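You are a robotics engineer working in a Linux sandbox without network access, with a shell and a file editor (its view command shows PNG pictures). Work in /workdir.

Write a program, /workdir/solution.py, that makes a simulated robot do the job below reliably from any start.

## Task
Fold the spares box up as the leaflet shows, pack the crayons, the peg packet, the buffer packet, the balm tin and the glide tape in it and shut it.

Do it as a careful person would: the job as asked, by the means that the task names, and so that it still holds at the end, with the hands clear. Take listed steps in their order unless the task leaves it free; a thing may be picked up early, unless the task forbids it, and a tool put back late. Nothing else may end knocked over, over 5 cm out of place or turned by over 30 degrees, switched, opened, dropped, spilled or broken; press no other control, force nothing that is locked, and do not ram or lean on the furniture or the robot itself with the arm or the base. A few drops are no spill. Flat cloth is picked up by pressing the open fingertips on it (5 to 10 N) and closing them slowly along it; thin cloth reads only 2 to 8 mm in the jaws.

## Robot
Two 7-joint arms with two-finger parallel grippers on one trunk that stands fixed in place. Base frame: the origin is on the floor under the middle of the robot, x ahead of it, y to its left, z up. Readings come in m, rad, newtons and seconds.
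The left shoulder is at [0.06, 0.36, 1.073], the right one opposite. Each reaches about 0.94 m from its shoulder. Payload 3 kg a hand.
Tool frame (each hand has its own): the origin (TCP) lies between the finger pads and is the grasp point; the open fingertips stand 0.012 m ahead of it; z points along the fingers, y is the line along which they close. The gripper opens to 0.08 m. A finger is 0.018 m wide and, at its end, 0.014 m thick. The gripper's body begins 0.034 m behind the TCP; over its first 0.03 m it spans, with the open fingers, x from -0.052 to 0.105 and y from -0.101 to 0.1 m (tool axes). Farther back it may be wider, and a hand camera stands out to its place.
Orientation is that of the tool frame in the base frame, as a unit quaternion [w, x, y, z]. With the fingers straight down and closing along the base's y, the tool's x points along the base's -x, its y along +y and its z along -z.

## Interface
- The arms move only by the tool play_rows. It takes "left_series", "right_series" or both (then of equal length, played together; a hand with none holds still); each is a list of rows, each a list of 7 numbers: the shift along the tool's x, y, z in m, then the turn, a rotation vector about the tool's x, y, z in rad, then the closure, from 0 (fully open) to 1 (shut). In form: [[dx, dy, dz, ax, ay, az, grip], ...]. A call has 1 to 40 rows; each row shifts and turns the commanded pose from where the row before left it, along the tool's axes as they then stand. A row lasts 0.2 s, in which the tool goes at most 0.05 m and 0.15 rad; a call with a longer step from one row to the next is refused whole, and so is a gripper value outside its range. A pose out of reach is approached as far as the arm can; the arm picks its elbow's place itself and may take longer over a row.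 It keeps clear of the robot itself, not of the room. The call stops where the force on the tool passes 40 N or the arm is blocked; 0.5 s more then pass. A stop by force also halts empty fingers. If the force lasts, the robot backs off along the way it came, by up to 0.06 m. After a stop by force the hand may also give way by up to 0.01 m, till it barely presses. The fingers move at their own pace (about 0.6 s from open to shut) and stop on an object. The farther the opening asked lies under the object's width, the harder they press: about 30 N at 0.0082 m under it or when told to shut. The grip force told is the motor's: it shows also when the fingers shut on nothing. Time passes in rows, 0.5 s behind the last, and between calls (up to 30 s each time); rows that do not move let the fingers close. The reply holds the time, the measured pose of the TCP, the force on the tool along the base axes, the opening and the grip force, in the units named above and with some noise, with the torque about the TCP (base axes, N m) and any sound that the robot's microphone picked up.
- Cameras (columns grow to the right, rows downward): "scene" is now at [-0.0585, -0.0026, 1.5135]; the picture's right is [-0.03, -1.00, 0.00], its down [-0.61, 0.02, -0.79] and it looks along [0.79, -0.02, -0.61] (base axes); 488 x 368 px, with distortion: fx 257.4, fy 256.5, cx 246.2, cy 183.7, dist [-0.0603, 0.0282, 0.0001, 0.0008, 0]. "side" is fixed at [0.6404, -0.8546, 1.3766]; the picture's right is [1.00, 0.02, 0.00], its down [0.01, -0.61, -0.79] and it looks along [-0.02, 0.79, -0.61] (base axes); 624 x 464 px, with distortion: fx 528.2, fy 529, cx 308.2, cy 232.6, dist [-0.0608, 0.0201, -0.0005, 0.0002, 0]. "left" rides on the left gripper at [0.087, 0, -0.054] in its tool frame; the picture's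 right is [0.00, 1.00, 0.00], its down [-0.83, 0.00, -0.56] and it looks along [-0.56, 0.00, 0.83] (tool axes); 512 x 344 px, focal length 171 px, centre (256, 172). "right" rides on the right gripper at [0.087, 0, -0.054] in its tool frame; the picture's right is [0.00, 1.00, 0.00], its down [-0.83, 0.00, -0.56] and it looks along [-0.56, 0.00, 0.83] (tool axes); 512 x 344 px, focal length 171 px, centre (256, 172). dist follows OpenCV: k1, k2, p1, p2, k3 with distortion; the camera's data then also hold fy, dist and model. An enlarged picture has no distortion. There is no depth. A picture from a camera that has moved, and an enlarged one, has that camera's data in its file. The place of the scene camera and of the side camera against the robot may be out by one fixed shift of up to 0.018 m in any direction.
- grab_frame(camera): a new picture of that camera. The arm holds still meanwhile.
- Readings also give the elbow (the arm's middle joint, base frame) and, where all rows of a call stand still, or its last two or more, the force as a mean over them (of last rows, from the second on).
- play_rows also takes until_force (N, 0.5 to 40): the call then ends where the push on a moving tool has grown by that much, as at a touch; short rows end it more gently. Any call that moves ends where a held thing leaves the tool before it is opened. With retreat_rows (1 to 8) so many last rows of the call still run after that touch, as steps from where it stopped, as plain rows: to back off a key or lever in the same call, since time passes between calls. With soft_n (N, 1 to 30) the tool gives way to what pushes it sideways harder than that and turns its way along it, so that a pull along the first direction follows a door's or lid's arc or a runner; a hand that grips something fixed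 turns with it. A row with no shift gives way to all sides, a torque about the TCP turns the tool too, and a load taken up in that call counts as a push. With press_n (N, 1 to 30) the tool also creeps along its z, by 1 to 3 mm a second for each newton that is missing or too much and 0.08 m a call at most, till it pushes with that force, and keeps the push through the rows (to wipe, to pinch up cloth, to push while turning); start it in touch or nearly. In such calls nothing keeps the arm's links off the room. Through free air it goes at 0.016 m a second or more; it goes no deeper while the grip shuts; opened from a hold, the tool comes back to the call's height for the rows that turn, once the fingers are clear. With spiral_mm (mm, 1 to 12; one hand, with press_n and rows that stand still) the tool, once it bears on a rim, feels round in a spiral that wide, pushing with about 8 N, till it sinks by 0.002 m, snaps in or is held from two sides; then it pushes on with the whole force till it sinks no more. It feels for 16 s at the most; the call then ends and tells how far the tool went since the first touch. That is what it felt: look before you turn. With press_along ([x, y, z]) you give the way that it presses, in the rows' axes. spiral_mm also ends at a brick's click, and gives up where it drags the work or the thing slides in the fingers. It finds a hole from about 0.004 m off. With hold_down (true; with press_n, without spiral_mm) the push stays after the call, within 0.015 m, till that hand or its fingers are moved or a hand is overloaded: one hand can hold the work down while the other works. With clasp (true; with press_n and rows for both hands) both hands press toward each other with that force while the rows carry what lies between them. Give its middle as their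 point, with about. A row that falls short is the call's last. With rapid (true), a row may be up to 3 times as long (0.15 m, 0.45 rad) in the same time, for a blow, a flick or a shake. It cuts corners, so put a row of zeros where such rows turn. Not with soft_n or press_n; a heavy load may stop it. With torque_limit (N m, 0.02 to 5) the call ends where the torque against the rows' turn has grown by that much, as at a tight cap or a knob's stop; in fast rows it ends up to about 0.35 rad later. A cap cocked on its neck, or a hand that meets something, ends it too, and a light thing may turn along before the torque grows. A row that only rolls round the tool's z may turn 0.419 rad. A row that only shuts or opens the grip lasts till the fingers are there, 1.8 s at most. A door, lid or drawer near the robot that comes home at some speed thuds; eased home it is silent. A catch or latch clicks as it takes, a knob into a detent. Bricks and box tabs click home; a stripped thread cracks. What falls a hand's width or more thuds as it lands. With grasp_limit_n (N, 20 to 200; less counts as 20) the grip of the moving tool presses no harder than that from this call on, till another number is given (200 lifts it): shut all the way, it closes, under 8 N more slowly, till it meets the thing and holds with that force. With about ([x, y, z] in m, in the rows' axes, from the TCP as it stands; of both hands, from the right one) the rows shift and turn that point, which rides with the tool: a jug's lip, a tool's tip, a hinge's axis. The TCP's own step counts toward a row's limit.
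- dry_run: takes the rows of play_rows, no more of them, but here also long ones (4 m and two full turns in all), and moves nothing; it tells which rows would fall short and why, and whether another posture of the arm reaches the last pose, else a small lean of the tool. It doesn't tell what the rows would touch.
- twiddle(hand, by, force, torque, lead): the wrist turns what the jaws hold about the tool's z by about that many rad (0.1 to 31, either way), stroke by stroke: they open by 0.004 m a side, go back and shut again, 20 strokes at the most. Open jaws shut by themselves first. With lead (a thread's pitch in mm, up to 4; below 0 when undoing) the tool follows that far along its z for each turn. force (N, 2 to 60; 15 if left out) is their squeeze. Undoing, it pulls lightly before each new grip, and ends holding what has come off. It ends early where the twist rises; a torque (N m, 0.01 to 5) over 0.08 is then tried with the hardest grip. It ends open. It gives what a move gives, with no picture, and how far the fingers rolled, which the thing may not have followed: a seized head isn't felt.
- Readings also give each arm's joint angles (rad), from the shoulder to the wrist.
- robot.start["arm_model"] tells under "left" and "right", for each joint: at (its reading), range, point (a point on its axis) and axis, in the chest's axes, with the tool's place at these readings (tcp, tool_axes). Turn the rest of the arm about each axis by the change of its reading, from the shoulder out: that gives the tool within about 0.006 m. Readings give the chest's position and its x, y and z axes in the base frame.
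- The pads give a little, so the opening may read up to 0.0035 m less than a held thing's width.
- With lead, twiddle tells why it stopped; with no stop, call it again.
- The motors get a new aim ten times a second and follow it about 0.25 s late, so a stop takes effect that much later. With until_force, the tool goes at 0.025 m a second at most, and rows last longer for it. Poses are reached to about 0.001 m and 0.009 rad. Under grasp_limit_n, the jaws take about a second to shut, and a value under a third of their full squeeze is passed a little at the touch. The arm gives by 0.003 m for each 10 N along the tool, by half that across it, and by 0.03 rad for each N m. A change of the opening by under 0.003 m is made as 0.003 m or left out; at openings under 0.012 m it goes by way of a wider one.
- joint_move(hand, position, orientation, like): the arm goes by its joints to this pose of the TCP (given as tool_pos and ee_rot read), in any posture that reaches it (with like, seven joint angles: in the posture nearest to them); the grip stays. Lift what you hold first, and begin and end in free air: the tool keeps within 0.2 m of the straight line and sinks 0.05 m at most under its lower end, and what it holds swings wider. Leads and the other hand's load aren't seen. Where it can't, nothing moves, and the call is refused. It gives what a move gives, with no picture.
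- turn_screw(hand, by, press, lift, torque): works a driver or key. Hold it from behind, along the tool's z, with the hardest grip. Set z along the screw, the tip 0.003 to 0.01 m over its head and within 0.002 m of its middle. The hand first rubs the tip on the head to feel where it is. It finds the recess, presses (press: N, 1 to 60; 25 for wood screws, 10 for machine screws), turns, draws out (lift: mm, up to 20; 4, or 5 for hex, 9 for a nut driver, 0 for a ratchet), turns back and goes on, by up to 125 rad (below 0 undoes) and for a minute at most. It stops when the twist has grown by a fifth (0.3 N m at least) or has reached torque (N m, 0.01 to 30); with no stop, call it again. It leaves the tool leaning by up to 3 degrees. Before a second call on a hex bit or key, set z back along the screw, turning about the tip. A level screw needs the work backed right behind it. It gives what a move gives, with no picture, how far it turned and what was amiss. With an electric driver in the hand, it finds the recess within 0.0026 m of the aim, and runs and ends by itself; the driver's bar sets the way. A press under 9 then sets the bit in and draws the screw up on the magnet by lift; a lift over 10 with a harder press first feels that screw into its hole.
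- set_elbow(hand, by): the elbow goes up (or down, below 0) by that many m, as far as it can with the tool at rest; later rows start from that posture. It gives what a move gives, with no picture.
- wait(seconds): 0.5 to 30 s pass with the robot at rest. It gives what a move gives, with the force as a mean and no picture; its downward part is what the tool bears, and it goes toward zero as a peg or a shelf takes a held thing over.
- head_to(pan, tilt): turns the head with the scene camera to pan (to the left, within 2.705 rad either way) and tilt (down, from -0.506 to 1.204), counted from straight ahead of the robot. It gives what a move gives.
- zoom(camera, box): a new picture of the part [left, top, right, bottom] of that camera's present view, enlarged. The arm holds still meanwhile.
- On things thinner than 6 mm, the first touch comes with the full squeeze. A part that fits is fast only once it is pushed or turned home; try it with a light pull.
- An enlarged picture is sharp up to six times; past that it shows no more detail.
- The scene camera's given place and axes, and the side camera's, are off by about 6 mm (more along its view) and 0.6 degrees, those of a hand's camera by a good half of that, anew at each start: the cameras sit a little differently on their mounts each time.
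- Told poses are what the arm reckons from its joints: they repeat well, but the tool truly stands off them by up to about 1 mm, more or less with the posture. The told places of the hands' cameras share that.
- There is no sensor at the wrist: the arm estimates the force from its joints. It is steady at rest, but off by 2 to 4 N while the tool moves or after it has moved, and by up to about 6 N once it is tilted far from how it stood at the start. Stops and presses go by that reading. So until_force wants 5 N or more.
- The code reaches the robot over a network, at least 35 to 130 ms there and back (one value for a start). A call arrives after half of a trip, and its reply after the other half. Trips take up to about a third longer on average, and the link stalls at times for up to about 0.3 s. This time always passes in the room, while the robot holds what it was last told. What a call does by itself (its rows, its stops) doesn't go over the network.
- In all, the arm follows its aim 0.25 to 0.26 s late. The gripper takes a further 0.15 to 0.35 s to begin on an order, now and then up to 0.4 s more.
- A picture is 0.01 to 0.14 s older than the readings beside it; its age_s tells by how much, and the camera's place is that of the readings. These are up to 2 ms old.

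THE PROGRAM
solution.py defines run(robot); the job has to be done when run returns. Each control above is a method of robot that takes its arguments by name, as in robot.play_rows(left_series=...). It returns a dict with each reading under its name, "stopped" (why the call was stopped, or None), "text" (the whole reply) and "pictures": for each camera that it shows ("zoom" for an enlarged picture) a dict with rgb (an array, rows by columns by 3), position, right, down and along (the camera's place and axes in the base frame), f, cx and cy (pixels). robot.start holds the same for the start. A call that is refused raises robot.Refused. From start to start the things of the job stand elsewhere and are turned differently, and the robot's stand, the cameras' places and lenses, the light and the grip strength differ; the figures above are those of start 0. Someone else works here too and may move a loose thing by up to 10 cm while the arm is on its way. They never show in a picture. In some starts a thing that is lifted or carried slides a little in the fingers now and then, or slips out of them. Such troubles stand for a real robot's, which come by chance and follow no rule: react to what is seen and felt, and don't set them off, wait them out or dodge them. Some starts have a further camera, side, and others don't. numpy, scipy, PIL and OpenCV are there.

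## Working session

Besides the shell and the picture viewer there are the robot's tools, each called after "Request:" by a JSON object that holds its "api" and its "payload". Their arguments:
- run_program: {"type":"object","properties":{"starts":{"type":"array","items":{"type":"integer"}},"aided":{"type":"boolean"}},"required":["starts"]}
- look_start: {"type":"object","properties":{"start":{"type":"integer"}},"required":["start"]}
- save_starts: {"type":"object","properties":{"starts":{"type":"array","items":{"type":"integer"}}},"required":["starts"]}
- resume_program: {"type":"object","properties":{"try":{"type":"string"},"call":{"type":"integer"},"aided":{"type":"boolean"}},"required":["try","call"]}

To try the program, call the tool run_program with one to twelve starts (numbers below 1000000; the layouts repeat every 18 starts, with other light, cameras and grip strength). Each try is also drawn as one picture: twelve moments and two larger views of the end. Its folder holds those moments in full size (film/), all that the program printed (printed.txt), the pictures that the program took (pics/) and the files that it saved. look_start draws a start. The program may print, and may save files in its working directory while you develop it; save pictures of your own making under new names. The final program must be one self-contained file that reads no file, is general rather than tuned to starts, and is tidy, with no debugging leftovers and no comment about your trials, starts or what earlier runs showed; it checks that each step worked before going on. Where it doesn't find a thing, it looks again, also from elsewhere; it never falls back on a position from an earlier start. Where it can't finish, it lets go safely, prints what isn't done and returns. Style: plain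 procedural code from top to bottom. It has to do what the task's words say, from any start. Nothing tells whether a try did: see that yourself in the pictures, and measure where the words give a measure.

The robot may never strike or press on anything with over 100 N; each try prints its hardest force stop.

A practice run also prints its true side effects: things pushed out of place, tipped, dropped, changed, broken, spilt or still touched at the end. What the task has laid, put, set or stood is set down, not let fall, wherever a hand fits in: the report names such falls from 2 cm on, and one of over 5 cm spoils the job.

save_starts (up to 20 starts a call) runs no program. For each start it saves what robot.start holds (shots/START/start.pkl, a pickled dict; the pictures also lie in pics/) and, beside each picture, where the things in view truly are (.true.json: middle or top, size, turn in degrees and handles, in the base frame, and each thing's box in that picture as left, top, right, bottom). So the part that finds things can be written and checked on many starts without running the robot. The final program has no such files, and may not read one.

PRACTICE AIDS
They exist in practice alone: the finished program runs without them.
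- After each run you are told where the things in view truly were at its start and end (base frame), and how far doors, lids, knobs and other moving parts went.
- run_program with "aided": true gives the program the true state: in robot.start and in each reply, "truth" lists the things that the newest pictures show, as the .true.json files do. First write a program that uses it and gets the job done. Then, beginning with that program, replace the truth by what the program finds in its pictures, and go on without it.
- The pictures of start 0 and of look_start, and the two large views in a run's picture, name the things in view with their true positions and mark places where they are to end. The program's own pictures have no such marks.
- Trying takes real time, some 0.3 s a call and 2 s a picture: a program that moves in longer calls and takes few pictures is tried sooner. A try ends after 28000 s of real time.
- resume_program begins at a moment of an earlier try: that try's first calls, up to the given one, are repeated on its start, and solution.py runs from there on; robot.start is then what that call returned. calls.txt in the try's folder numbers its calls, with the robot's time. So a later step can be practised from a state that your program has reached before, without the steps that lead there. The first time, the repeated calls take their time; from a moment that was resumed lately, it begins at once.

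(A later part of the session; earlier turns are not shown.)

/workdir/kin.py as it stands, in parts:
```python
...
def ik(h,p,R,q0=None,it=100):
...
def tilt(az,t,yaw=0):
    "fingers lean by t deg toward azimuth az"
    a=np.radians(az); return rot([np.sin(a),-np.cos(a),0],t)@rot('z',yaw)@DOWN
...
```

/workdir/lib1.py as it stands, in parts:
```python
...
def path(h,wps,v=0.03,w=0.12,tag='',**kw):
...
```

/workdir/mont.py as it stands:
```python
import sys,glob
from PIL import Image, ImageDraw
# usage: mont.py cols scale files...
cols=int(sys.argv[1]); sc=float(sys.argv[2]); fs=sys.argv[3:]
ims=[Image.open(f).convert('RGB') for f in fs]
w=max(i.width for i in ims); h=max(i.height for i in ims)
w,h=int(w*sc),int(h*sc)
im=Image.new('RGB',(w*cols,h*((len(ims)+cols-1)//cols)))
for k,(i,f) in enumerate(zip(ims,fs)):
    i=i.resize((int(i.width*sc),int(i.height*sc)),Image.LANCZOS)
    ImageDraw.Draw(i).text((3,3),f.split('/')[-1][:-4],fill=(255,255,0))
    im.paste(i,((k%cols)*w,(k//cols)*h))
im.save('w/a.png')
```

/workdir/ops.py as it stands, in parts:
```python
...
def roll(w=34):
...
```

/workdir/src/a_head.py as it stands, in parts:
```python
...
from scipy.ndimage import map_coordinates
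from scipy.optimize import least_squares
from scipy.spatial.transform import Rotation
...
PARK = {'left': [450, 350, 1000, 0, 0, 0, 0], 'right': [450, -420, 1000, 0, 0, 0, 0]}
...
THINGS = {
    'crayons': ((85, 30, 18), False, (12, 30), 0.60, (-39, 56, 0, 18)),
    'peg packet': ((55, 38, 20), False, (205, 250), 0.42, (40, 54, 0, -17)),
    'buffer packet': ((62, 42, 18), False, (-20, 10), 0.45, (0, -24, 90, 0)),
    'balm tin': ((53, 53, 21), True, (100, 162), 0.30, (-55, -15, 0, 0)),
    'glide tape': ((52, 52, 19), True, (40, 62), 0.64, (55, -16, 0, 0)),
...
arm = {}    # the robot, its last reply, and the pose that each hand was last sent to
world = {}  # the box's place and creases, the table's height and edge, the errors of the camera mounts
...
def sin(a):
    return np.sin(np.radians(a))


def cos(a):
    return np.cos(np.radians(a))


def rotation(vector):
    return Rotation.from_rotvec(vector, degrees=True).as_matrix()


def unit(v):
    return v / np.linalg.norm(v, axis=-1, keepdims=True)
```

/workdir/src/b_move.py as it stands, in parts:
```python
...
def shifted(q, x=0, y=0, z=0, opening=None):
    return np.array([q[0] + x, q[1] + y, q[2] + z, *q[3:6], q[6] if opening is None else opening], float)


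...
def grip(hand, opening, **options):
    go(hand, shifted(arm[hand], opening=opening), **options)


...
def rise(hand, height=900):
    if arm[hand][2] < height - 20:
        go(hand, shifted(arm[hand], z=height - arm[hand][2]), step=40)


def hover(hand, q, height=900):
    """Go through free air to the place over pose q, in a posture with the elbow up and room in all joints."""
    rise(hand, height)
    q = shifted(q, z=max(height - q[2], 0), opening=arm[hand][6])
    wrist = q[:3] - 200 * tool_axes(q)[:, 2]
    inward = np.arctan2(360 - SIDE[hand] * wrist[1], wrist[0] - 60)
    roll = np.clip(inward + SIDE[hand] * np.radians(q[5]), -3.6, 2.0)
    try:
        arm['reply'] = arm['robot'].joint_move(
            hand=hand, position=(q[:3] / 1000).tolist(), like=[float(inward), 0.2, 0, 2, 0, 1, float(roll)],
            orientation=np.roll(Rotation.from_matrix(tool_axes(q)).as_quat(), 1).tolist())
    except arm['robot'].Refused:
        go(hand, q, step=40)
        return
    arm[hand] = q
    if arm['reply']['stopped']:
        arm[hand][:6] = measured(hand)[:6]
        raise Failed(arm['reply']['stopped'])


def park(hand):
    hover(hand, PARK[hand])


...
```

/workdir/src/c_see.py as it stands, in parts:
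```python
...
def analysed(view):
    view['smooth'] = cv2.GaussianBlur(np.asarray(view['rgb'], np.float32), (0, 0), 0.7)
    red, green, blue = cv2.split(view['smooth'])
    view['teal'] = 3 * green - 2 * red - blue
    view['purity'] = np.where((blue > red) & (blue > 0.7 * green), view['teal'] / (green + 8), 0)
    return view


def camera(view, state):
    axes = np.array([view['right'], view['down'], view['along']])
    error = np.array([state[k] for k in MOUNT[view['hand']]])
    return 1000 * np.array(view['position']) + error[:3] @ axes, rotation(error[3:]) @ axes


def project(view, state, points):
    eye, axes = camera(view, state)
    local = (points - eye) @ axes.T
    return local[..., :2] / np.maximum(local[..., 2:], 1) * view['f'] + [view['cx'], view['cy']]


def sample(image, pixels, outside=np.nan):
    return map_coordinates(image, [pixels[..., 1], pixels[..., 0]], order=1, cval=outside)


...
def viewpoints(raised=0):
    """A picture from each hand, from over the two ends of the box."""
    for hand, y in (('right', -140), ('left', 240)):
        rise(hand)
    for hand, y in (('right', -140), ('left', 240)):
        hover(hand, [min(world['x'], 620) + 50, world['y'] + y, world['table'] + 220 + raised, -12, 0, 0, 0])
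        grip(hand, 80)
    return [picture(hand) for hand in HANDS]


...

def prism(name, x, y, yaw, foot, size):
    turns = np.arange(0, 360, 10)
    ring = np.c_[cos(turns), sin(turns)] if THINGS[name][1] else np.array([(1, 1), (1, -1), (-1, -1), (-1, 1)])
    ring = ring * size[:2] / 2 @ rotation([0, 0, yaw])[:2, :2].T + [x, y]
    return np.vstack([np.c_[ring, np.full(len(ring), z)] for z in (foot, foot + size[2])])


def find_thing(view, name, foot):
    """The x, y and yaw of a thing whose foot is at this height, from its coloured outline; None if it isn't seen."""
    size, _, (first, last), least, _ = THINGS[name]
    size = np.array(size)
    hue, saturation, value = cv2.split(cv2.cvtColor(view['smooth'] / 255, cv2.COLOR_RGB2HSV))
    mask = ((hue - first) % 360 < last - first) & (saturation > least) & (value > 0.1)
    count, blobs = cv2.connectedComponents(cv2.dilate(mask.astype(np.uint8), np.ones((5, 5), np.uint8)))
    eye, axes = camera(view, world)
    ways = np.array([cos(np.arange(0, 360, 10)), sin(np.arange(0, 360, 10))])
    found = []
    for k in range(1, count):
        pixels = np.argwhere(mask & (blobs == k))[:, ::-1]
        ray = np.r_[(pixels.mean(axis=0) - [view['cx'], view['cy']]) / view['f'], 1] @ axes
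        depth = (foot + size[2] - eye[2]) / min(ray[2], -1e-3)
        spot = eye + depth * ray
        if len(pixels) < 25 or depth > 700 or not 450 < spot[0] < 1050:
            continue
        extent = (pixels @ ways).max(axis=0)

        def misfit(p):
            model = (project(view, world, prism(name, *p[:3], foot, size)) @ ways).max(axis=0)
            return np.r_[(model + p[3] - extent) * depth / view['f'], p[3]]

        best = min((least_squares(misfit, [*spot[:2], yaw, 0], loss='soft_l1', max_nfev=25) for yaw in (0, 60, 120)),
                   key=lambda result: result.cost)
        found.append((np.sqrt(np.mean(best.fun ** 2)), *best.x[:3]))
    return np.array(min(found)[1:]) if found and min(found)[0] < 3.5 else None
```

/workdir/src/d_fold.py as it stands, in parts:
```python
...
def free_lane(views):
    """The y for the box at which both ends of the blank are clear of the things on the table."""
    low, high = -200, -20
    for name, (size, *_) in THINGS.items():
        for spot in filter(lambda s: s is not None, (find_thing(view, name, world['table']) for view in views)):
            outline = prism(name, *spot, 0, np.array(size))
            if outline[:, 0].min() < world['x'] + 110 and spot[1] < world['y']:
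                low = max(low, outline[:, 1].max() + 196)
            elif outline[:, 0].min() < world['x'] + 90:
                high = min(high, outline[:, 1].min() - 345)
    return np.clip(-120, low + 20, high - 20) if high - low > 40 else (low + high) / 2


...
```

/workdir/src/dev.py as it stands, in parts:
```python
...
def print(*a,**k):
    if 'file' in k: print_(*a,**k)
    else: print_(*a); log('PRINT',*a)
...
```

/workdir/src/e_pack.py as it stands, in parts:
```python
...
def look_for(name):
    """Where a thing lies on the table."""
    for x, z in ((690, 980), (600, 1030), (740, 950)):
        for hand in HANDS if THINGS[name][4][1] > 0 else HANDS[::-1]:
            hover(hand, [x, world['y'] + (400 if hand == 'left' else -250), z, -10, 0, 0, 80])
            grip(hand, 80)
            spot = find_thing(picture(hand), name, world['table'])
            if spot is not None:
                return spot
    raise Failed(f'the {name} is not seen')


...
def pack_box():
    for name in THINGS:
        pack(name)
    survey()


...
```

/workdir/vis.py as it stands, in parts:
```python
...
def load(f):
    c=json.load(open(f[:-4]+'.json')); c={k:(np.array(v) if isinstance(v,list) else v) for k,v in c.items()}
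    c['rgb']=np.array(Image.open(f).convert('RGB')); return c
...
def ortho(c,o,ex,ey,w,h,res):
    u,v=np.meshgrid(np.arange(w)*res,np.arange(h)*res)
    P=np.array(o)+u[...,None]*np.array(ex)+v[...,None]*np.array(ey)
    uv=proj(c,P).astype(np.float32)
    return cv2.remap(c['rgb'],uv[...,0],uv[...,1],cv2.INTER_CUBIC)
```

```bash
cd /workdir && sed -i "s/-e 's\/  \*\/ \/g'/-e 's\/  *\/ \/g' -e 's\/the force on the tool passed its limit\/F\/' -e 's\/; the commanded pose.*\/\/'/" M && ./M . 200
```

```text
== runs/062_start4
STEP rolling the front wall in #236
!#259 roll_front_wall R z11.5 w9.3 q[ 17 31 -1 128 1 20 16] F [ 2. 3. 14.] [-9. -4. 26.] heard: click, click
SEE #269 True 561/589 2s [ 569.8 -120.2 -0.5] err[-0.5 2.3 -0.2] sN=90 sF=90 eNf=90(-3) eFf=90(-3) eNb=82 eFb=81 h1=90 h2=80(-27) h3=99 fl=0(-3) wF=22 in=50
STEP folding the far wing #269
SEE #283 True 661/689 1s [ 594.6 -117.2 -0.4] err[-0.7 2.5 -0.3] sN=90 sF=90 eNf=90 eFf=90 eNb=82 eFb=81 h1=90 h2=80(-34) h3=99 fl=0(-5) wF=22 in=75
SEE #308 True 648/675 2s [ 595. -118.8 0. ] err[-0.2 0.9 -0. ] sN=90 sF=90 eNf=90 eFf=90 eNb=82(-3) eFb=81 h1=90(+4) h2=80(-34) h3=99 wF=92 in=75
STEP folding the near wing #308
SEE #333 True 582/613 2s [ 600.3 -117.6 1.2] err[-0.6 2.6 -0.2] sN=90 sF=90 eNf=90 eFf=90 eNb=82 eFb=81 h1=90 h2=80(-26) h3=99 h4=-0(-3) h5=0(+4) fl=1(-8) wN=93 wF=92 in=81
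STEP folding the flap #333
SEE #347 True 664/697 1s [ 567.6 -119.1 -0.1] err[ 0.1 0.9 -0. ] sN=90 sF=90 eNf=90 eFf=90 eNb=82(-3) eFb=81 h1=90(+3) h2=80(-33) h3=99 h4=-0(-4) h5=0(+5) wN=93 wF=92 in=47
!#357 fold_flap L z1.5 w18.9 q[ -13 30 25 142 31 8 -112] F [-2. 1. 4.] [-2. -2. 4.] stopped in row 6 (left hand): F at 46 N (the readings are from after the stop)
PRINT Broke off while folding the flap: stopped in row 6 (left hand): F at 46 N (the readings are from after the stop)
SEE #369 True 663/694 2s [ 567.4 -119. -0.2] err[-0.5 0.9 -0.1] sN=90 sF=90 eNf=90 eFf=90 eNb=82 eFb=81 h1=90(+3) h2=80(-34) h3=99 h4=-0(-3) h5=0(+4) wN=93 wF=92 in=48
!#378 fold_flap L z3.2 w56.4 q[ -12 28 25 142 32 10 -112] F [-1. 1. 0.] [-2. -0. 3.] stopped in row 5 (left hand): F at 40 N (the readings are from after the stop)
PRINT Broke off while folding the flap: stopped in row 5 (left hand): F at 40 N (the readings are from after the stop)
SEE #390 True 664/697 2s [ 567.2 -119.2 -0.2] err[-0.6 0.8 -0.2] sN=90 sF=90 eNf=90 eFf=90 eNb=82(-3) eFb=81 h1=90(+5) h2=80(-42) h3=99 h4=-0(-4) h5=0(+5) wN=93 wF=92 in=48
!#399 fold_flap L z2.3 w53.7 q[ -12 29 25 142 31 11 -111] F [-1. -0. 0.] [-2. -1. 4.] stopped in row 5 (left hand): F at 40 N (the readings are from after the stop)
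PRINT Broke off while folding the flap: stopped in row 5 (left hand): F at 40 N (the readings are from after the stop)
SEE #411 True 665/698 2s [ 567.5 -119.2 -0.2] err[-0.3 1.1 -0.2] sN=90 sF=90 eNf=90 eFf=90 eNb=82(-3) eFb=81 h1=90(+4) h2=80(-37) h3=99 h4=-0(-3) h5=0(+4) wN=93 wF=92 in=48
FAILED folding the flap did not work
```

```bash
cd /workdir && python3 - <<'E'
p='src/b_move.py'; s=open(p).read()
s=s.replace("""    rise(hand, height)
    q = shifted(q, z=max(height - q[2], 0), opening=arm[hand][6])
""","""    rise(hand, height)
    if abs(q[6] - arm[hand][6]) > 2:
        grip(hand, q[6])
    q = shifted(q, z=max(height - q[2], 0))
""")
s=s.replace("PARK[hand])","shifted(PARK[hand], opening=arm[hand][6]))")
open(p,'w').write(s)
p='src/c_see.py'; s=open(p).read()
s=s.replace("""-12, 0, 0, 0])
        grip(hand, 80)
""","""-12, 0, 0, 80])
""")
open(p,'w').write(s)
p='src/e_pack.py'; s=open(p).read()
s=s.replace("""            grip(hand, 80)
""","")
open(p,'w').write(s)
E
./R 062_start4 flap truth rest
```

```text
062_start4 333
```

Request:
{"api": "resume_program", "payload": {"try": "062_start4", "call": 333, "aided": true}}

```text
start 4: the program ran to its end; ended at 927 s after 146 calls; force stops 1, the hardest at 56 N; side effects: none; picture: runs/063_start4/film.png
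truly, at the start (base frame, m): spares box middle [0.715, -0.099, 0.741], turned 2.0 degrees; crayons middle [0.679, 0.3, 0.749], turned 12.0 degrees; spares box inside top [0.715, -0.097, 0.743], turned 2.0 degrees; peg packet middle [0.84, 0.289, 0.75], turned -74.0 degrees; buffer packet middle [0.594, -0.396, 0.749], turned -84.0 degrees; balm tin middle [0.715, -0.377, 0.75], turned -99.0 degrees; glide tape middle [0.896, -0.306, 0.749], turned -77.0 degrees; spares box left front ear middle [0.597, -0.215, 0.741], turned to -0.0 degrees (shut 90.0, open 0.0); spares box left lid wing middle [0.595, 0.12, 0.741], turned to 0.0 degrees (shut 90.0, open 0.0); spares box left side middle [0.593, -0.103, 0.741], turned to 0.0 degrees (shut 90.0, open 0.0); spares box lid flap middle [0.703, 0.223, 0.741], turned to 0.0 degrees (shut 90.0, open 0.0); spares box wall top middle [0.72, -0.24, 0.741], turned to -0.0 degrees (shut 90.0, open 0.0); spares box inner wall middle [0.721, -0.268, 0.741], turned to -0.0 degrees (shut 90.0, open 0.0); spares box front wall middle [0.719, -0.211, 0.741], turned to -0.0 degrees (shut 90.0, open 0.0); spares box lid middle [0.707, 0.121, 0.741], turned to 0.0 degrees (shut 90.0, open 0.0); spares box left back ear middle [0.589, 0.009, 0.741], turned to 0.0 degrees (shut 90.0, open 0.0)
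truly, at the end (base frame, m): spares box middle [0.566, -0.12, 0.741], turned 0.0 degrees; crayons middle [0.526, -0.066, 0.752], turned -1.0 degrees; spares box inside top [0.566, -0.119, 0.743], turned 0.0 degrees; peg packet middle [0.604, -0.067, 0.753], turned 0.0 degrees; buffer packet middle [0.566, -0.145, 0.752], turned -90.0 degrees; balm tin middle [0.511, -0.136, 0.753], turned -99.0 degrees; glide tape middle [0.896, -0.306, 0.749], turned -77.0 degrees; spares box right front ear middle [0.633, -0.204, 0.767], turned to 89.6 degrees (shut 90.0, open 0.0); spares box lid flap middle [0.566, 0.183, 0.762], turned to 81.3 degrees (shut 90.0, open 0.0); spares box right side middle [0.662, -0.121, 0.767], turned to 90.2 degrees (shut 90.0, open 0.0); spares box wall top middle [0.566, -0.204, 0.793], turned to 80.2 degrees (shut 90.0, open 0.0); spares box left lid wing middle [0.475, 0.102, 0.761], turned to 92.9 degrees (shut 90.0, open 0.0); spares box front wall middle [0.566, -0.207, 0.767], turned to 89.5 degrees (shut 90.0, open 0.0); spares box inner wall middle [0.566, -0.2, 0.769], turned to 98.9 degrees (shut 90.0, open 0.0); spares box lid middle [0.566, 0.099, 0.742], turned to -0.0 degrees (shut 90.0, open 0.0); spares box right back ear middle [0.634, -0.033, 0.767], turned to 81.0 degrees (shut 90.0, open 0.0)
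truly, parts that move: spares box left front ear turns from 90 (shut) to 0 (open) degrees: -0 at the start, -0 to 90.2 on the way, 89.6 at the end; spares box left lid wing turns from 90 (shut) to 0 (open) degrees: 0 at the start, 0 to 155.8 on the way, 92.9 at the end; spares box left side turns from 90 (shut) to 0 (open) degrees: 0 at the start, 0 to 91.6 on the way, 90.3 at the end; spares box lid flap turns from 90 (shut) to 0 (open) degrees: 0 at the start, 0 to 137.1 on the way, 81.3 at the end; spares box wall top turns from 90 (shut) to 0 (open) degrees: -0 at the start, -0 to 98.2 on the way, 80.2 at the end; spares box inner wall turns from 90 (shut) to 0 (open) degrees: -0 at the start, -0 to 109.3 on the way, 98.9 at the end; spares box front wall turns from 90 (shut) to 0 (open) degrees: -0 at the start, -0 to 90.5 on the way, 89.5 at the end; spares box lid turns from 90 (shut) to 0 (open) degrees: 0 at the start, 0 to 0 on the way, -0 at the end
Broke off while folding the flap: stopped in row 7 (left hand): the force on the tool passed its limit at 56 N (the readings are from after the stop); the commanded pose is now the measured one
```

```bash
cd /workdir && ./M . 200
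```

```text
== runs/063_start4
STEP folding the flap #333
SEE #347 True 659/692 1s [ 566.4 -118.6 -0.3] err[-0.2 0.8 -0.1] sN=90 sF=90 eNf=90 eFf=90 eNb=82 eFb=81 h1=90(+4) h2=80(-34) h3=99 h4=-0(-4) h5=0(+5) wN=93 wF=92 in=47
!#359 fold_flap L z-15.9 w0.0 q[ -12 32 25 141 31 8 -112] F [-3. 2. -1.] [-1. -2. 2.] stopped in row 7 (left hand): F at 56 N (the readings are from after the stop)
PRINT Broke off while folding the flap: stopped in row 7 (left hand): F at 56 N (the readings are from after the stop)
SEE #371 True 661/695 2s [ 566.4 -118.5 -0.3] err[-0.1 1.1 -0.1] sN=90 sF=90 eNf=90 eFf=90 eNb=82 eFb=81 h1=90(+3) h2=80(-32) h3=99 h4=-0(-4) h5=0(+5) wN=93 wF=92 in=46
SEE #398 True 534/554 2s [ 565.8 -117.8 -0.1] err[-0.1 2.8 -0.1] sN=90 sF=90 eNf=90 eFf=90 eNb=82 eFb=81 h1=90 h2=80(-20) h3=99 h4=-0(-3) h5=0(+3) fl=81 wN=93 wF=92 in=46
STEP pack crayons #398
THING crayons [679. 300. 12.] None
THING crayons [679. 300. 12.] None
STEP pack peg packet #416
THING peg packet [840. 289. -74.] None
THING peg packet [840. 289. -74.] [0.9 2.2 0.3]
STEP pack buffer packet #435
THING buffer packet [ 594. -396. -84.] None
THING buffer packet [ 594. -396. -84.] None
STEP pack balm tin #453
THING balm tin [ 715. -377. -99.] [ 0.6 -0.2 -78.3]
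THING balm tin [ 715. -377. -99.] [ 1.4 0.8 -86. ]
STEP pack glide tape #472
THING glide tape [ 896. -306. -77.] [ 0.6 1.1 -42.3]
#478 REFUSED joint_move it found no way there; nothing moved {'hand': 'right', 'position': [0.896, -0.306, 0.9], 'like': [0.06450369156189165, 0.2, 0, 2, 0, 1, 0.06450369156189165], 'orientation': [0.
!#479 pack>hover R z163.9 w72.0 q[ 3 72 -1 25 1 84 3] F [-0. 1. -1.] [-2. -1. 1.] right hand out of reach, approached as far as the arm can: row 5 (row 5: the arm is stretched; short by 0.004 m and 0.
FAILED a pose is out of reach
```

```bash
cd /workdir && ./N 063_start4 356 359 150; ./N 063_start4 377 390 150; cat vis.py | head -30; python3 - <<'E'
import json,glob,numpy as np
for s in range(18):
    T={}
    for f in glob.glob(f'/workdir/shots/{s}/pics/*.true.json'):
        d=json.load(open(f)); d=d if isinstance(d,list) else d.get('things',d)
        for t in d: T[t['name']]=t
    o=[]
    for n in ['crayons','peg packet','buffer packet','balm tin','glide tape']:
        c=np.array(T[n]['centre'])*1000; o.append(f"{c[0]:.0f},{c[1]:.0f} r{np.hypot(c[0]-60,abs(c[1])-360):.0f} a{T[n]['yaw']:.0f}")
    print(s,' | '.join(o),[k for k in T if 'spares' not in k and k not in ['crayons','peg packet','buffer packet','balm tin','glide tape']])
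E
```

```text
.#356 hover>grip L z248.5 w0.0 q[-31 -26 33 153 18 51 -12] F [-0 0 0] [-1 0 23] 
.#357 fold_flap>hover L z148.1 w0.0 q[-13 2 25 146 30 32 -105] F [-0 1 -0] [-2 0 23] 
.#358 fold_flap L z1.8 w0.0 q[-12 29 25 142 31 10 -112] F [0 1 -0] [-2 0 24] 
!#359 fold_flap L z-15.9 w0.0 q[-12 32 25 141 31 8 -112] F [-3 2 -1] [-1 -2 2] stopped in row 7 (left hand): F at 56 N (the readings are from after th
PRINT Broke off while folding the flap: stopped in row 7 (left hand): F at 56 N (the readings are from after the stop)
.#377 fold_flap>hold R z4.6 w56.1 q[40 46 -1 102 19 27 -67] F [-0 0 -0] [-3 -2 14] 
.#378 fold_flap>hold R z4.5 w56.1 q[40 46 -1 102 19 27 -67] F [0 0 -0] [-3 -2 20] 
.#379 fold_flap>hold R z4.4 w56.1 q[40 46 -1 102 19 27 -67] F [0 0 0] [-4 -3 23] 
.#380 hover>grip L z248.1 w0.0 q[-31 -26 33 152 18 51 -12] F [-0 0 -1] [-4 -3 23] 
.#381 fold_flap>hover L z147.8 w0.0 q[-13 2 25 146 30 32 -104] F [-1 1 0] [-4 -3 23] 
.#382 fold_flap L z1.5 w0.0 q[-12 29 25 142 31 10 -111] F [-2 1 1] [-4 -2 22] 
.#383 fold_flap L z6.2 w0.0 q[-10 28 25 142 31 10 -109] F [-1 4 -3] [-4 -3 23] fl32
.#384 fold_flap L z23.3 w0.0 q[-9 28 29 141 18 9 -92] F [-1 5 1] [-1 -0 21] fl134
.#385 fold_flap>crease_for L z22.7 w0.0 q[-9 28 29 141 18 9 -92] F [-1 4 1] [-1 -0 22] 
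.#386 fold_flap>crease_for L z22.7 w0.0 q[-9 28 29 141 18 9 -92] F [-0 3 2] [-1 -0 22] 
.#387 fold_flap>crease_for L z22.4 w0.0 q[-9 28 29 141 18 9 -92] F [-0 4 0] [-1 -0 22] fl137
.#388 crease_for>wait F [0 4 0] [-1 -0 22] 
.#389 fold_flap L z29.2 w0.0 q[-16 26 31 143 19 11 -96] F [1 0 0] [-1 -0 22] fl81
.#390 fold_flap L z29.6 w0.0 q[-17 26 31 144 19 11 -97] F [-0 1 -1] [-1 -1 22] 
import numpy as np, cv2, json
from PIL import Image
def load(f):
    c=json.load(open(f[:-4]+'.json')); c={k:(np.array(v) if isinstance(v,list) else v) for k,v in c.items()}
    c['rgb']=np.array(Image.open(f).convert('RGB')); return c
def proj(c,P):
    d=np.asarray(P)-c['position']; z=d@c['along']; x=d@c['right']/z; y=d@c['down']/z
    if 'dist' in c:
        k1,k2,p1,p2,k3=c['dist']; r2=x*x+y*y; s=1+k1*r2+k2*r2*r2+k3*r2**3
        x,y=x*s+2*p1*x*y+p2*(r2+2*x*x),y*s+p1*(r2+2*y*y)+2*p2*x*y
    return np.stack([c['cx']+c['f']*x,c['cy']+c.get('fy',c['f'])*y],-1)
def ortho(c,o,ex,ey,w,h,res):
    u,v=np.meshgrid(np.arange(w)*res,np.arange(h)*res)
    P=np.array(o)+u[...,None]*np.array(ex)+v[...,None]*np.array(ey)
    uv=proj(c,P).astype(np.float32)
    return cv2.remap(c['rgb'],uv[...,0],uv[...,1],cv2.INTER_CUBIC)
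0 697,306 r639 a-9 | 783,339 r723 a-107 | 624,-387 r565 a-107 | 729,-398 r670 a-85 | 924,-276 r868 a-65 []
1 694,361 r634 a-16 | 845,332 r785 a-101 | 605,-398 r546 a-88 | 724,-396 r665 a-78 | 859,-374 r799 a-84 []
2 639,299 r582 a6 | 811,279 r755 a-116 | 607,-393 r548 a-69 | 718,-372 r658 a-72 | 816,-428 r759 a-102 []
3 773,361 r713 a-9 | 825,271 r770 a-44 | 599,-388 r540 a-117 | 735,-393 r676 a-52 | 938,-289 r881 a-115 []
4 679,300 r622 a12 | 840,289 r783 a-74 | 594,-396 r535 a-84 | 715,-377 r655 a-99 | 896,-306 r838 a-77 []
5 643,333 r584 a-36 | 830,302 r772 a-84 | 633,-420 r576 a-123 | 726,-420 r669 a-57 | 836,-411 r778 a-99 []
6 644,359 r584 a-25 | 885,285 r828 a-98 | 591,-348 r531 a-82 | 792,-304 r734 a-82 | 831,-409 r773 a-64 []
7 607,269 r555 a17 | 769,369 r709 a-107 | 581,-399 r522 a-119 | 734,-379 r674 a-53 | 845,-390 r786 a-103 []
8 798,300 r740 a0 | 828,232 r779 a-95 | 600,-415 r543 a-76 | 716,-412 r658 a-80 | 825,-359 r765 a-87 []
9 683,358 r623 a14 | 802,342 r742 a-105 | 617,-389 r558 a-123 | 727,-374 r667 a-72 | 890,-404 r831 a-72 []
10 633,312 r575 a-14 | 859,352 r799 a-85 | 643,-421 r586 a-119 | 728,-405 r670 a-76 | 911,-278 r855 a-112 []
11 639,289 r583 a-32 | 804,228 r756 a-54 | 622,-429 r566 a-99 | 744,-441 r689 a-74 | 840,-312 r781 a-58 []
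12 655,335 r596 a-45 | 798,313 r739 a-80 | 588,-353 r528 a-112 | 719,-420 r662 a-82 | 914,-308 r856 a-84 []
13 646,286 r591 a-10 | 774,340 r714 a-104 | 614,-402 r556 a-82 | 726,-417 r668 a-42 | 876,-289 r819 a-102 []
14 623,340 r563 a-43 | 811,361 r751 a-56 | 574,-381 r514 a-78 | 727,-394 r668 a-71 | 909,-316 r850 a-127 []
15 676,362 r616 a-18 | 800,354 r740 a-99 | 651,-436 r596 a-92 | 735,-390 r676 a-92 | 884,-393 r825 a-97 []
16 682,293 r626 a20 | 819,282 r763 a-60 | 660,-389 r601 a-69 | 743,-393 r684 a-72 | 827,-337 r767 a-84 []
17 616,316 r558 a8 | 777,308 r719 a-76 | 607,-398 r548 a-118 | 735,-375 r675 a-75 | 926,-282 r870 a-57 []
```

```bash
cd /workdir && ls shots/*/pics/000_side.png | tr '\n' ' '; python3 - <<'E'
import sys; sys.path.insert(0,'/workdir')
from vis import *
from PIL import Image, ImageDraw
ims=[]
for s in (0,3,6,10,13,17):
    c=load(f'/workdir/shots/{s}/pics/000_scene.png')
    o=ortho(c,[1.25,0.55,0.74],[0,-1,0],[-1,0,0],440,300,0.0025)
    im=Image.fromarray(o); d=ImageDraw.Draw(im)
    for x in (0.8,0.9,1.0): d.line([(0,(1.25-x)/.0025),(440,(1.25-x)/.0025)],fill=(255,0,0))
    for y in (0.3,0,-0.2,-0.3): d.line([((.55-y)/.0025,0),((.55-y)/.0025,300)],fill=(255,0,0))
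    im.save(f'/workdir/w/o{s:02d}.png')
E
python3 mont.py 3 1 w/o00.png w/o03.png w/o06.png w/o10.png w/o13.png w/o17.png
python3 - <<'E'
import sys; sys.path.insert(0,'/workdir')
from kin import *
for z in (0.76,0.80,0.85,0.9):
    o=[]
    for L in (0,10,15,20,25,30,35):
        q=None;last=0
        for r in np.arange(0.7,1.0,0.005):
            q,e=ik('right',np.array([0.06+r,-0.36,z]),tilt(0,L),q,60)
            if e<1e-3 and np.degrees(q[3])>38: last=r
        o.append(round(last*1000))
    print(z,o)
E
```

```text
shots/0/pics/000_side.png shots/1/pics/000_side.png shots/10/pics/000_side.png shots/11/pics/000_side.png shots/12/pics/000_side.png shots/13/pics/000_side.png shots/14/pics/000_side.png shots/15/pics/000_side.png shots/16/pics/000_side.png shots/17/pics/000_side.png shots/2/pics/000_side.png shots/3/pics/000_side.png shots/4/pics/000_side.png shots/5/pics/000_side.png shots/6/pics/000_side.png shots/7/pics/000_side.png shots/8/pics/000_side.png shots/9/pics/000_side.png 0.76 [795, 825, 840, 850, 860, 870, 880]
0.8 [800, 830, 845, 860, 870, 880, 890]
0.85 [800, 835, 850, 865, 875, 890, 895]
0.9 [800, 835, 850, 865, 880, 890, 900]
```

View /workdir/w/a.png

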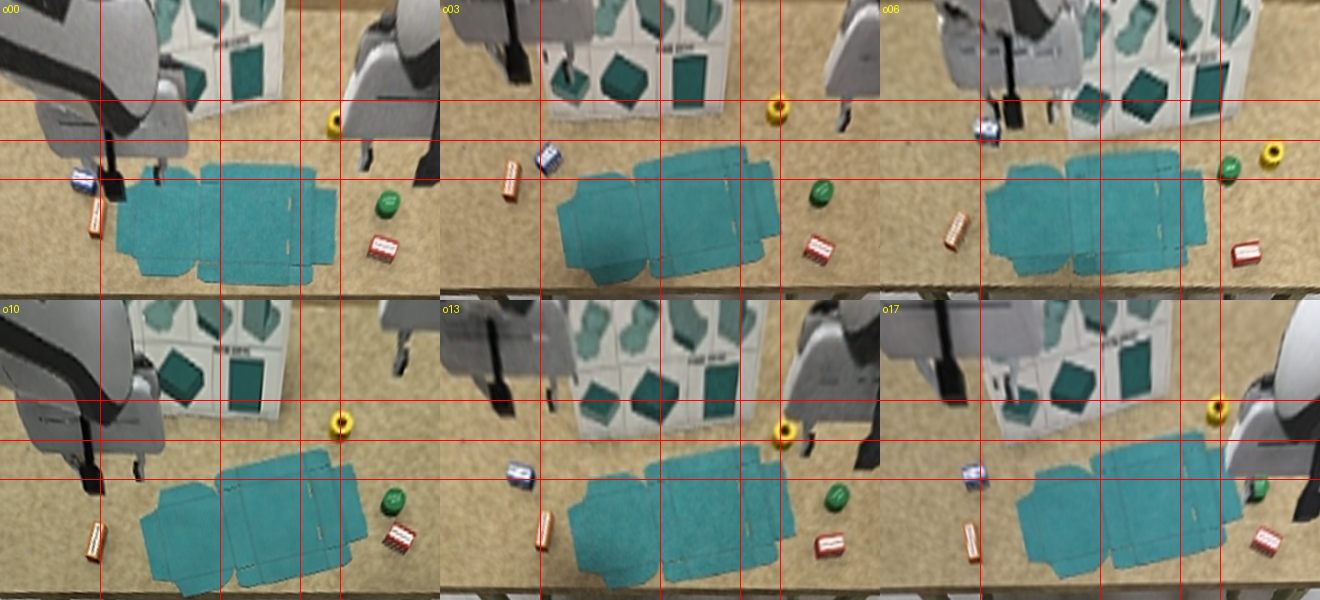

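```bash
cd /workdir && python3 - <<'E'
import pickle,glob,numpy as np,cv2
from PIL import Image
exec(open('/workdir/src/a_head.py').read()+open('/workdir/src/c_see.py').read())
fs=sorted(glob.glob('/workdir/runs/063_start4/thing*.pkl'),key=lambda f:int(f.split('_')[-1][:-4]))
out=[]
for f in fs:
    d=pickle.load(open(f,'rb')); v=analysed(d['view']); world.update(d['world']); t=d['true']
    p=project(v,world,np.array(t['centre'])*1000).astype(int)
    im=np.pad(np.asarray(v['rgb']),((60,60),(60,60),(0,0)))[p[1]+10:p[1]+110,p[0]+10:p[0]+110]
    out.append(cv2.resize(im,None,fx=2.4,fy=2.4,interpolation=cv2.INTER_NEAREST))
    pts=project(v,world,prism(d['name'],t['centre'][0]*1000,t['centre'][1]*1000,t['yaw'],740,np.array(THINGS[d['name']][0])))
    m=np.zeros(v['teal'].shape,np.uint8); cv2.fillConvexPoly(m,cv2.convexHull(pts.round().astype(np.int32)),1)
    hsv=cv2.cvtColor(v['smooth']/255,cv2.COLOR_RGB2HSV); a=hsv[m>0]; a=a[a[:,1]>np.percentile(a[:,1],70)]
    ring=hsv[(cv2.dilate(m,np.ones((21,21),np.uint8))>0)&(cv2.dilate(m,np.ones((9,9),np.uint8))==0)]
    print(d['name'],t['size'],np.percentile((a[:,0]+60)%360-60,[5,50,95]).round(),np.percentile(a[:,1],[5,50,95]).round(2),'table',np.median(ring,0).round(2))
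out+=[out[0]*0]*(-len(out)%5)
Image.fromarray(np.vstack([np.hstack(out[i:i+5]) for i in range(0,len(out),5)])).save('/workdir/w/a.png')
E
```

```text
crayons [0.085, 0.03, 0.018] [18. 24. 36.] [0.23 0.4  0.71] table [41.59  0.3   0.58]
crayons [0.085, 0.03, 0.018] [22. 25. 27.] [0.61 0.73 0.84] table [39.92  0.32  0.39]
peg packet [0.055, 0.038, 0.02] [216. 219. 221.] [0.26 0.45 0.61] table [43.87  0.26  0.9 ]
peg packet [0.055, 0.038, 0.02] [216. 219. 221.] [0.53 0.63 0.74] table [42.03  0.29  0.48]
buffer packet [0.062, 0.042, 0.018] [ 3.  4. 12.] [0.56 0.7  0.77] table [36.21  0.35  0.58]
buffer packet [0.062, 0.042, 0.018] [ 2.  4. 13.] [0.53 0.73 0.81] table [36.04  0.35  0.54]
balm tin [0.053, 0.053, 0.021] [133. 138. 139.] [0.4  0.46 0.51] table [38.07  0.34  0.65]
balm tin [0.053, 0.053, 0.021] [137. 138. 140.] [0.52 0.58 0.6 ] table [36.99  0.35  0.51]
glide tape [0.052, 0.052, 0.019] [42. 45. 48.] [0.75 0.85 0.98] table [37.9   0.33  0.74]
```

View /workdir/w/a.png

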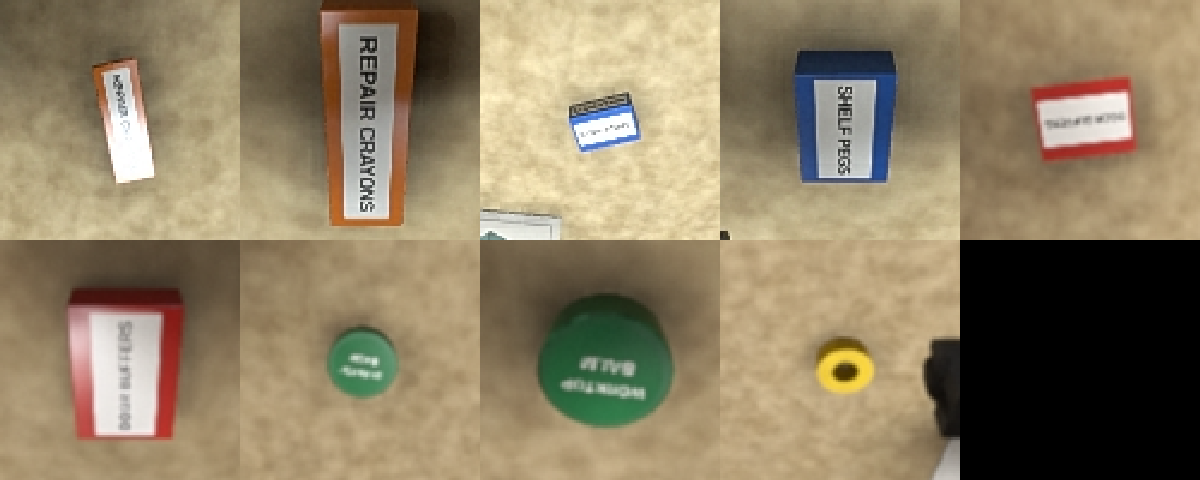

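```bash
cd /workdir && python3 - <<'E'
p='src/c_see.py'; s=open(p).read()
a=s.index("def prism(")
s=s[:a]+'''def prism(name, x, y, yaw, foot):
    """The corners of a thing that lies at this place."""
    size, round_ = THINGS[name][:2]
    turns = np.arange(0, 360, 15)
    ring = np.c_[cos(turns), sin(turns)] if round_ else np.array([(1, 1), (1, -1), (-1, -1), (-1, 1)])
    ring = ring * size[:2] / 2 @ rotation([0, 0, yaw])[:2, :2].T + [x, y]
    return np.vstack([np.c_[ring, np.full(len(ring), z)] for z in (foot, foot + size[2])])


def colours(view, name):
    """Where a picture has the thing's colour, and how much each pixel differs from both wood and card (0 to 1)."""
    (first, last), least = THINGS[name][2:4]
    hue, saturation, value = cv2.split(cv2.cvtColor(view['smooth'] / 255, cv2.COLOR_RGB2HSV))
    own = ((hue - first) % 360 < last - first) & (saturation > least) & (value > 0.1)
    tint = (view['smooth'] + 3) / (view['smooth'].mean(axis=2, keepdims=True) + 3)
    wood = np.median(tint[(hue > 20) & (hue < 60) & (saturation > 0.15) & (saturation < 0.5)], axis=0)
    unlike = np.clip(2 * np.linalg.norm(tint - wood, axis=2) / np.linalg.norm(wood - 1) - 0.7, 0, 1)
    card = (hue > 165) & (hue < 200) & (saturation > 0.3)
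    return own, np.where(own, 1, unlike * ~card).astype(np.float32)


def contrast(view, unlike, corners):
    """How much more `unlike` is just inside the outline of these corners than just outside it."""
    hull = cv2.convexHull(project(view, world, corners).astype(np.float32))[:, 0]
    edges = np.roll(hull, -1, axis=0) - hull
    rim = hull + np.linspace(0.06, 0.94, 8)[:, None, None] * edges
    out = unit(edges)[:, ::-1] * [1, -1]
    reach = np.sqrt(cv2.contourArea(hull)) * np.array([0.025, 0.06, 0.13])[:, None, None, None] * out
    step = sample(unlike, rim - reach, 0.5) - sample(unlike, rim + reach, 0.5)
    return np.average(step.mean(axis=(0, 1)), weights=np.linalg.norm(edges, axis=1))


def find_thing(view, name, foot):
    """The x, y and yaw of a thing whose foot is at this height; None if it isn't seen."""
    size, round_ = THINGS[name][:2]
    own, unlike = colours(view, name)
    count, blobs = cv2.connectedComponents(cv2.dilate(own.astype(np.uint8), np.ones((3, 3), np.uint8)))
    eye, axes = camera(view, world)
    found = []
    for k in range(1, count):
        pixels = np.argwhere(own & (blobs == k))[:, ::-1]
        if len(pixels) < 8:
            continue
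        ray = np.r_[(pixels.mean(axis=0) - [view['cx'], view['cy']]) / view['f'], 1] @ axes
        depth = (foot + size[2] - eye[2]) / min(ray[2], -1e-3)
        spot, area = eye + depth * ray, len(pixels) * (depth / view['f']) ** 2
        if depth > 600 or not 430 < spot[0] < 1060 or not 60 < area < 6000:
            continue

        def misfit(p):
            return -contrast(view, unlike, prism(name, *p, foot))

        steps = np.arange(-4, 5) * size[0] / 9
        tries = [(spot[0] + x, spot[1] + y, yaw) for x in steps for y in steps for yaw in range(0, 1 if round_ else 180, 20)]
        for guess in sorted(tries, key=misfit)[:3]:
            simplex = guess + np.vstack([np.zeros(3), np.diag([4, 4, 8])])
            best = minimize(misfit, guess, method='Nelder-Mead', options={'initial_simplex': simplex, 'xatol': 0.1})
            found.append((best.fun, *best.x))
    return np.array(min(found)[1:]) if found and min(found)[0] < -0.55 else None
'''
s=s.replace("prism(name, *spot, 0, np.array(size))","prism(name, *spot, 0)")
open(p,'w').write(s)
p='src/d_fold.py'; s=open(p).read()
s=s.replace("prism(name, *spot, 0, np.array(size))","prism(name, *spot, 0)").replace("for name, (size, *_) in THINGS.items():","for name in THINGS:")
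open(p,'w').write(s)
p='src/a_head.py'; s=open(p).read()
s=s.replace("import least_squares","import least_squares, minimize").replace("(12, 30), 0.60","(13, 31), 0.55")
open(p,'w').write(s)
E
cat > w/tt.py <<'E'
import pickle,glob,sys,time,numpy as np,cv2
np.set_printoptions(precision=1,suppress=True)
exec(open('/workdir/src/a_head.py').read()+open('/workdir/src/c_see.py').read().replace("    return np.array(min(found)[1:]) if","    global LAST; LAST=-min(found)[0] if found else 0\n    return np.array(min(found)[1:]) if"))
for f in sorted(sum([glob.glob('/workdir/runs/'+a+'/thing*.pkl') for a in sys.argv[1:]],[]),key=lambda f:(f.split('/')[-2],int(f.split('_')[-1][:-4]))):
    d=pickle.load(open(f,'rb')); v=analysed(d['view']); world.update(d['world']); t=d['true']
    if not t: continue
    t0=time.time(); p=find_thing(v,d['name'],t['centre'][2]*1000-t['size'][2]*500); q=np.r_[np.array(t['centre'][:2])*1000,t['yaw']]
    print(f[14:],d['name'],None if p is None else np.r_[p[:2]-q[:2],0 if THINGS[d['name']][1] else (p[2]-q[2]+90)%180-90],round(LAST,2),round(time.time()-t0,1))
E
python3 w/tt.py 063_start4
```

```text
063_start4/thing04_400.pkl crayons [-0.7  0.4  1.1] 0.76 0.2
063_start4/thing05_405.pkl crayons [0.6 1.1 0.8] 0.74 0.3
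063_start4/thing06_419.pkl peg packet [5.  2.1 4.1] 0.72 0.2
063_start4/thing07_424.pkl peg packet [ 0.6  2.5 -0.2] 0.94 0.1
063_start4/thing08_437.pkl buffer packet [-0.5  2.2  0.8] 0.72 0.2
063_start4/thing09_442.pkl buffer packet [-1.1  1.7 -1. ] 0.87 0.2
063_start4/thing10_456.pkl balm tin [0.8 0.7 0. ] 0.87 0.1
063_start4/thing11_461.pkl balm tin [0.6 1.1 0. ] 0.95 0.1
063_start4/thing12_475.pkl glide tape [2.5 1.2 0. ] 0.82 0.1
```

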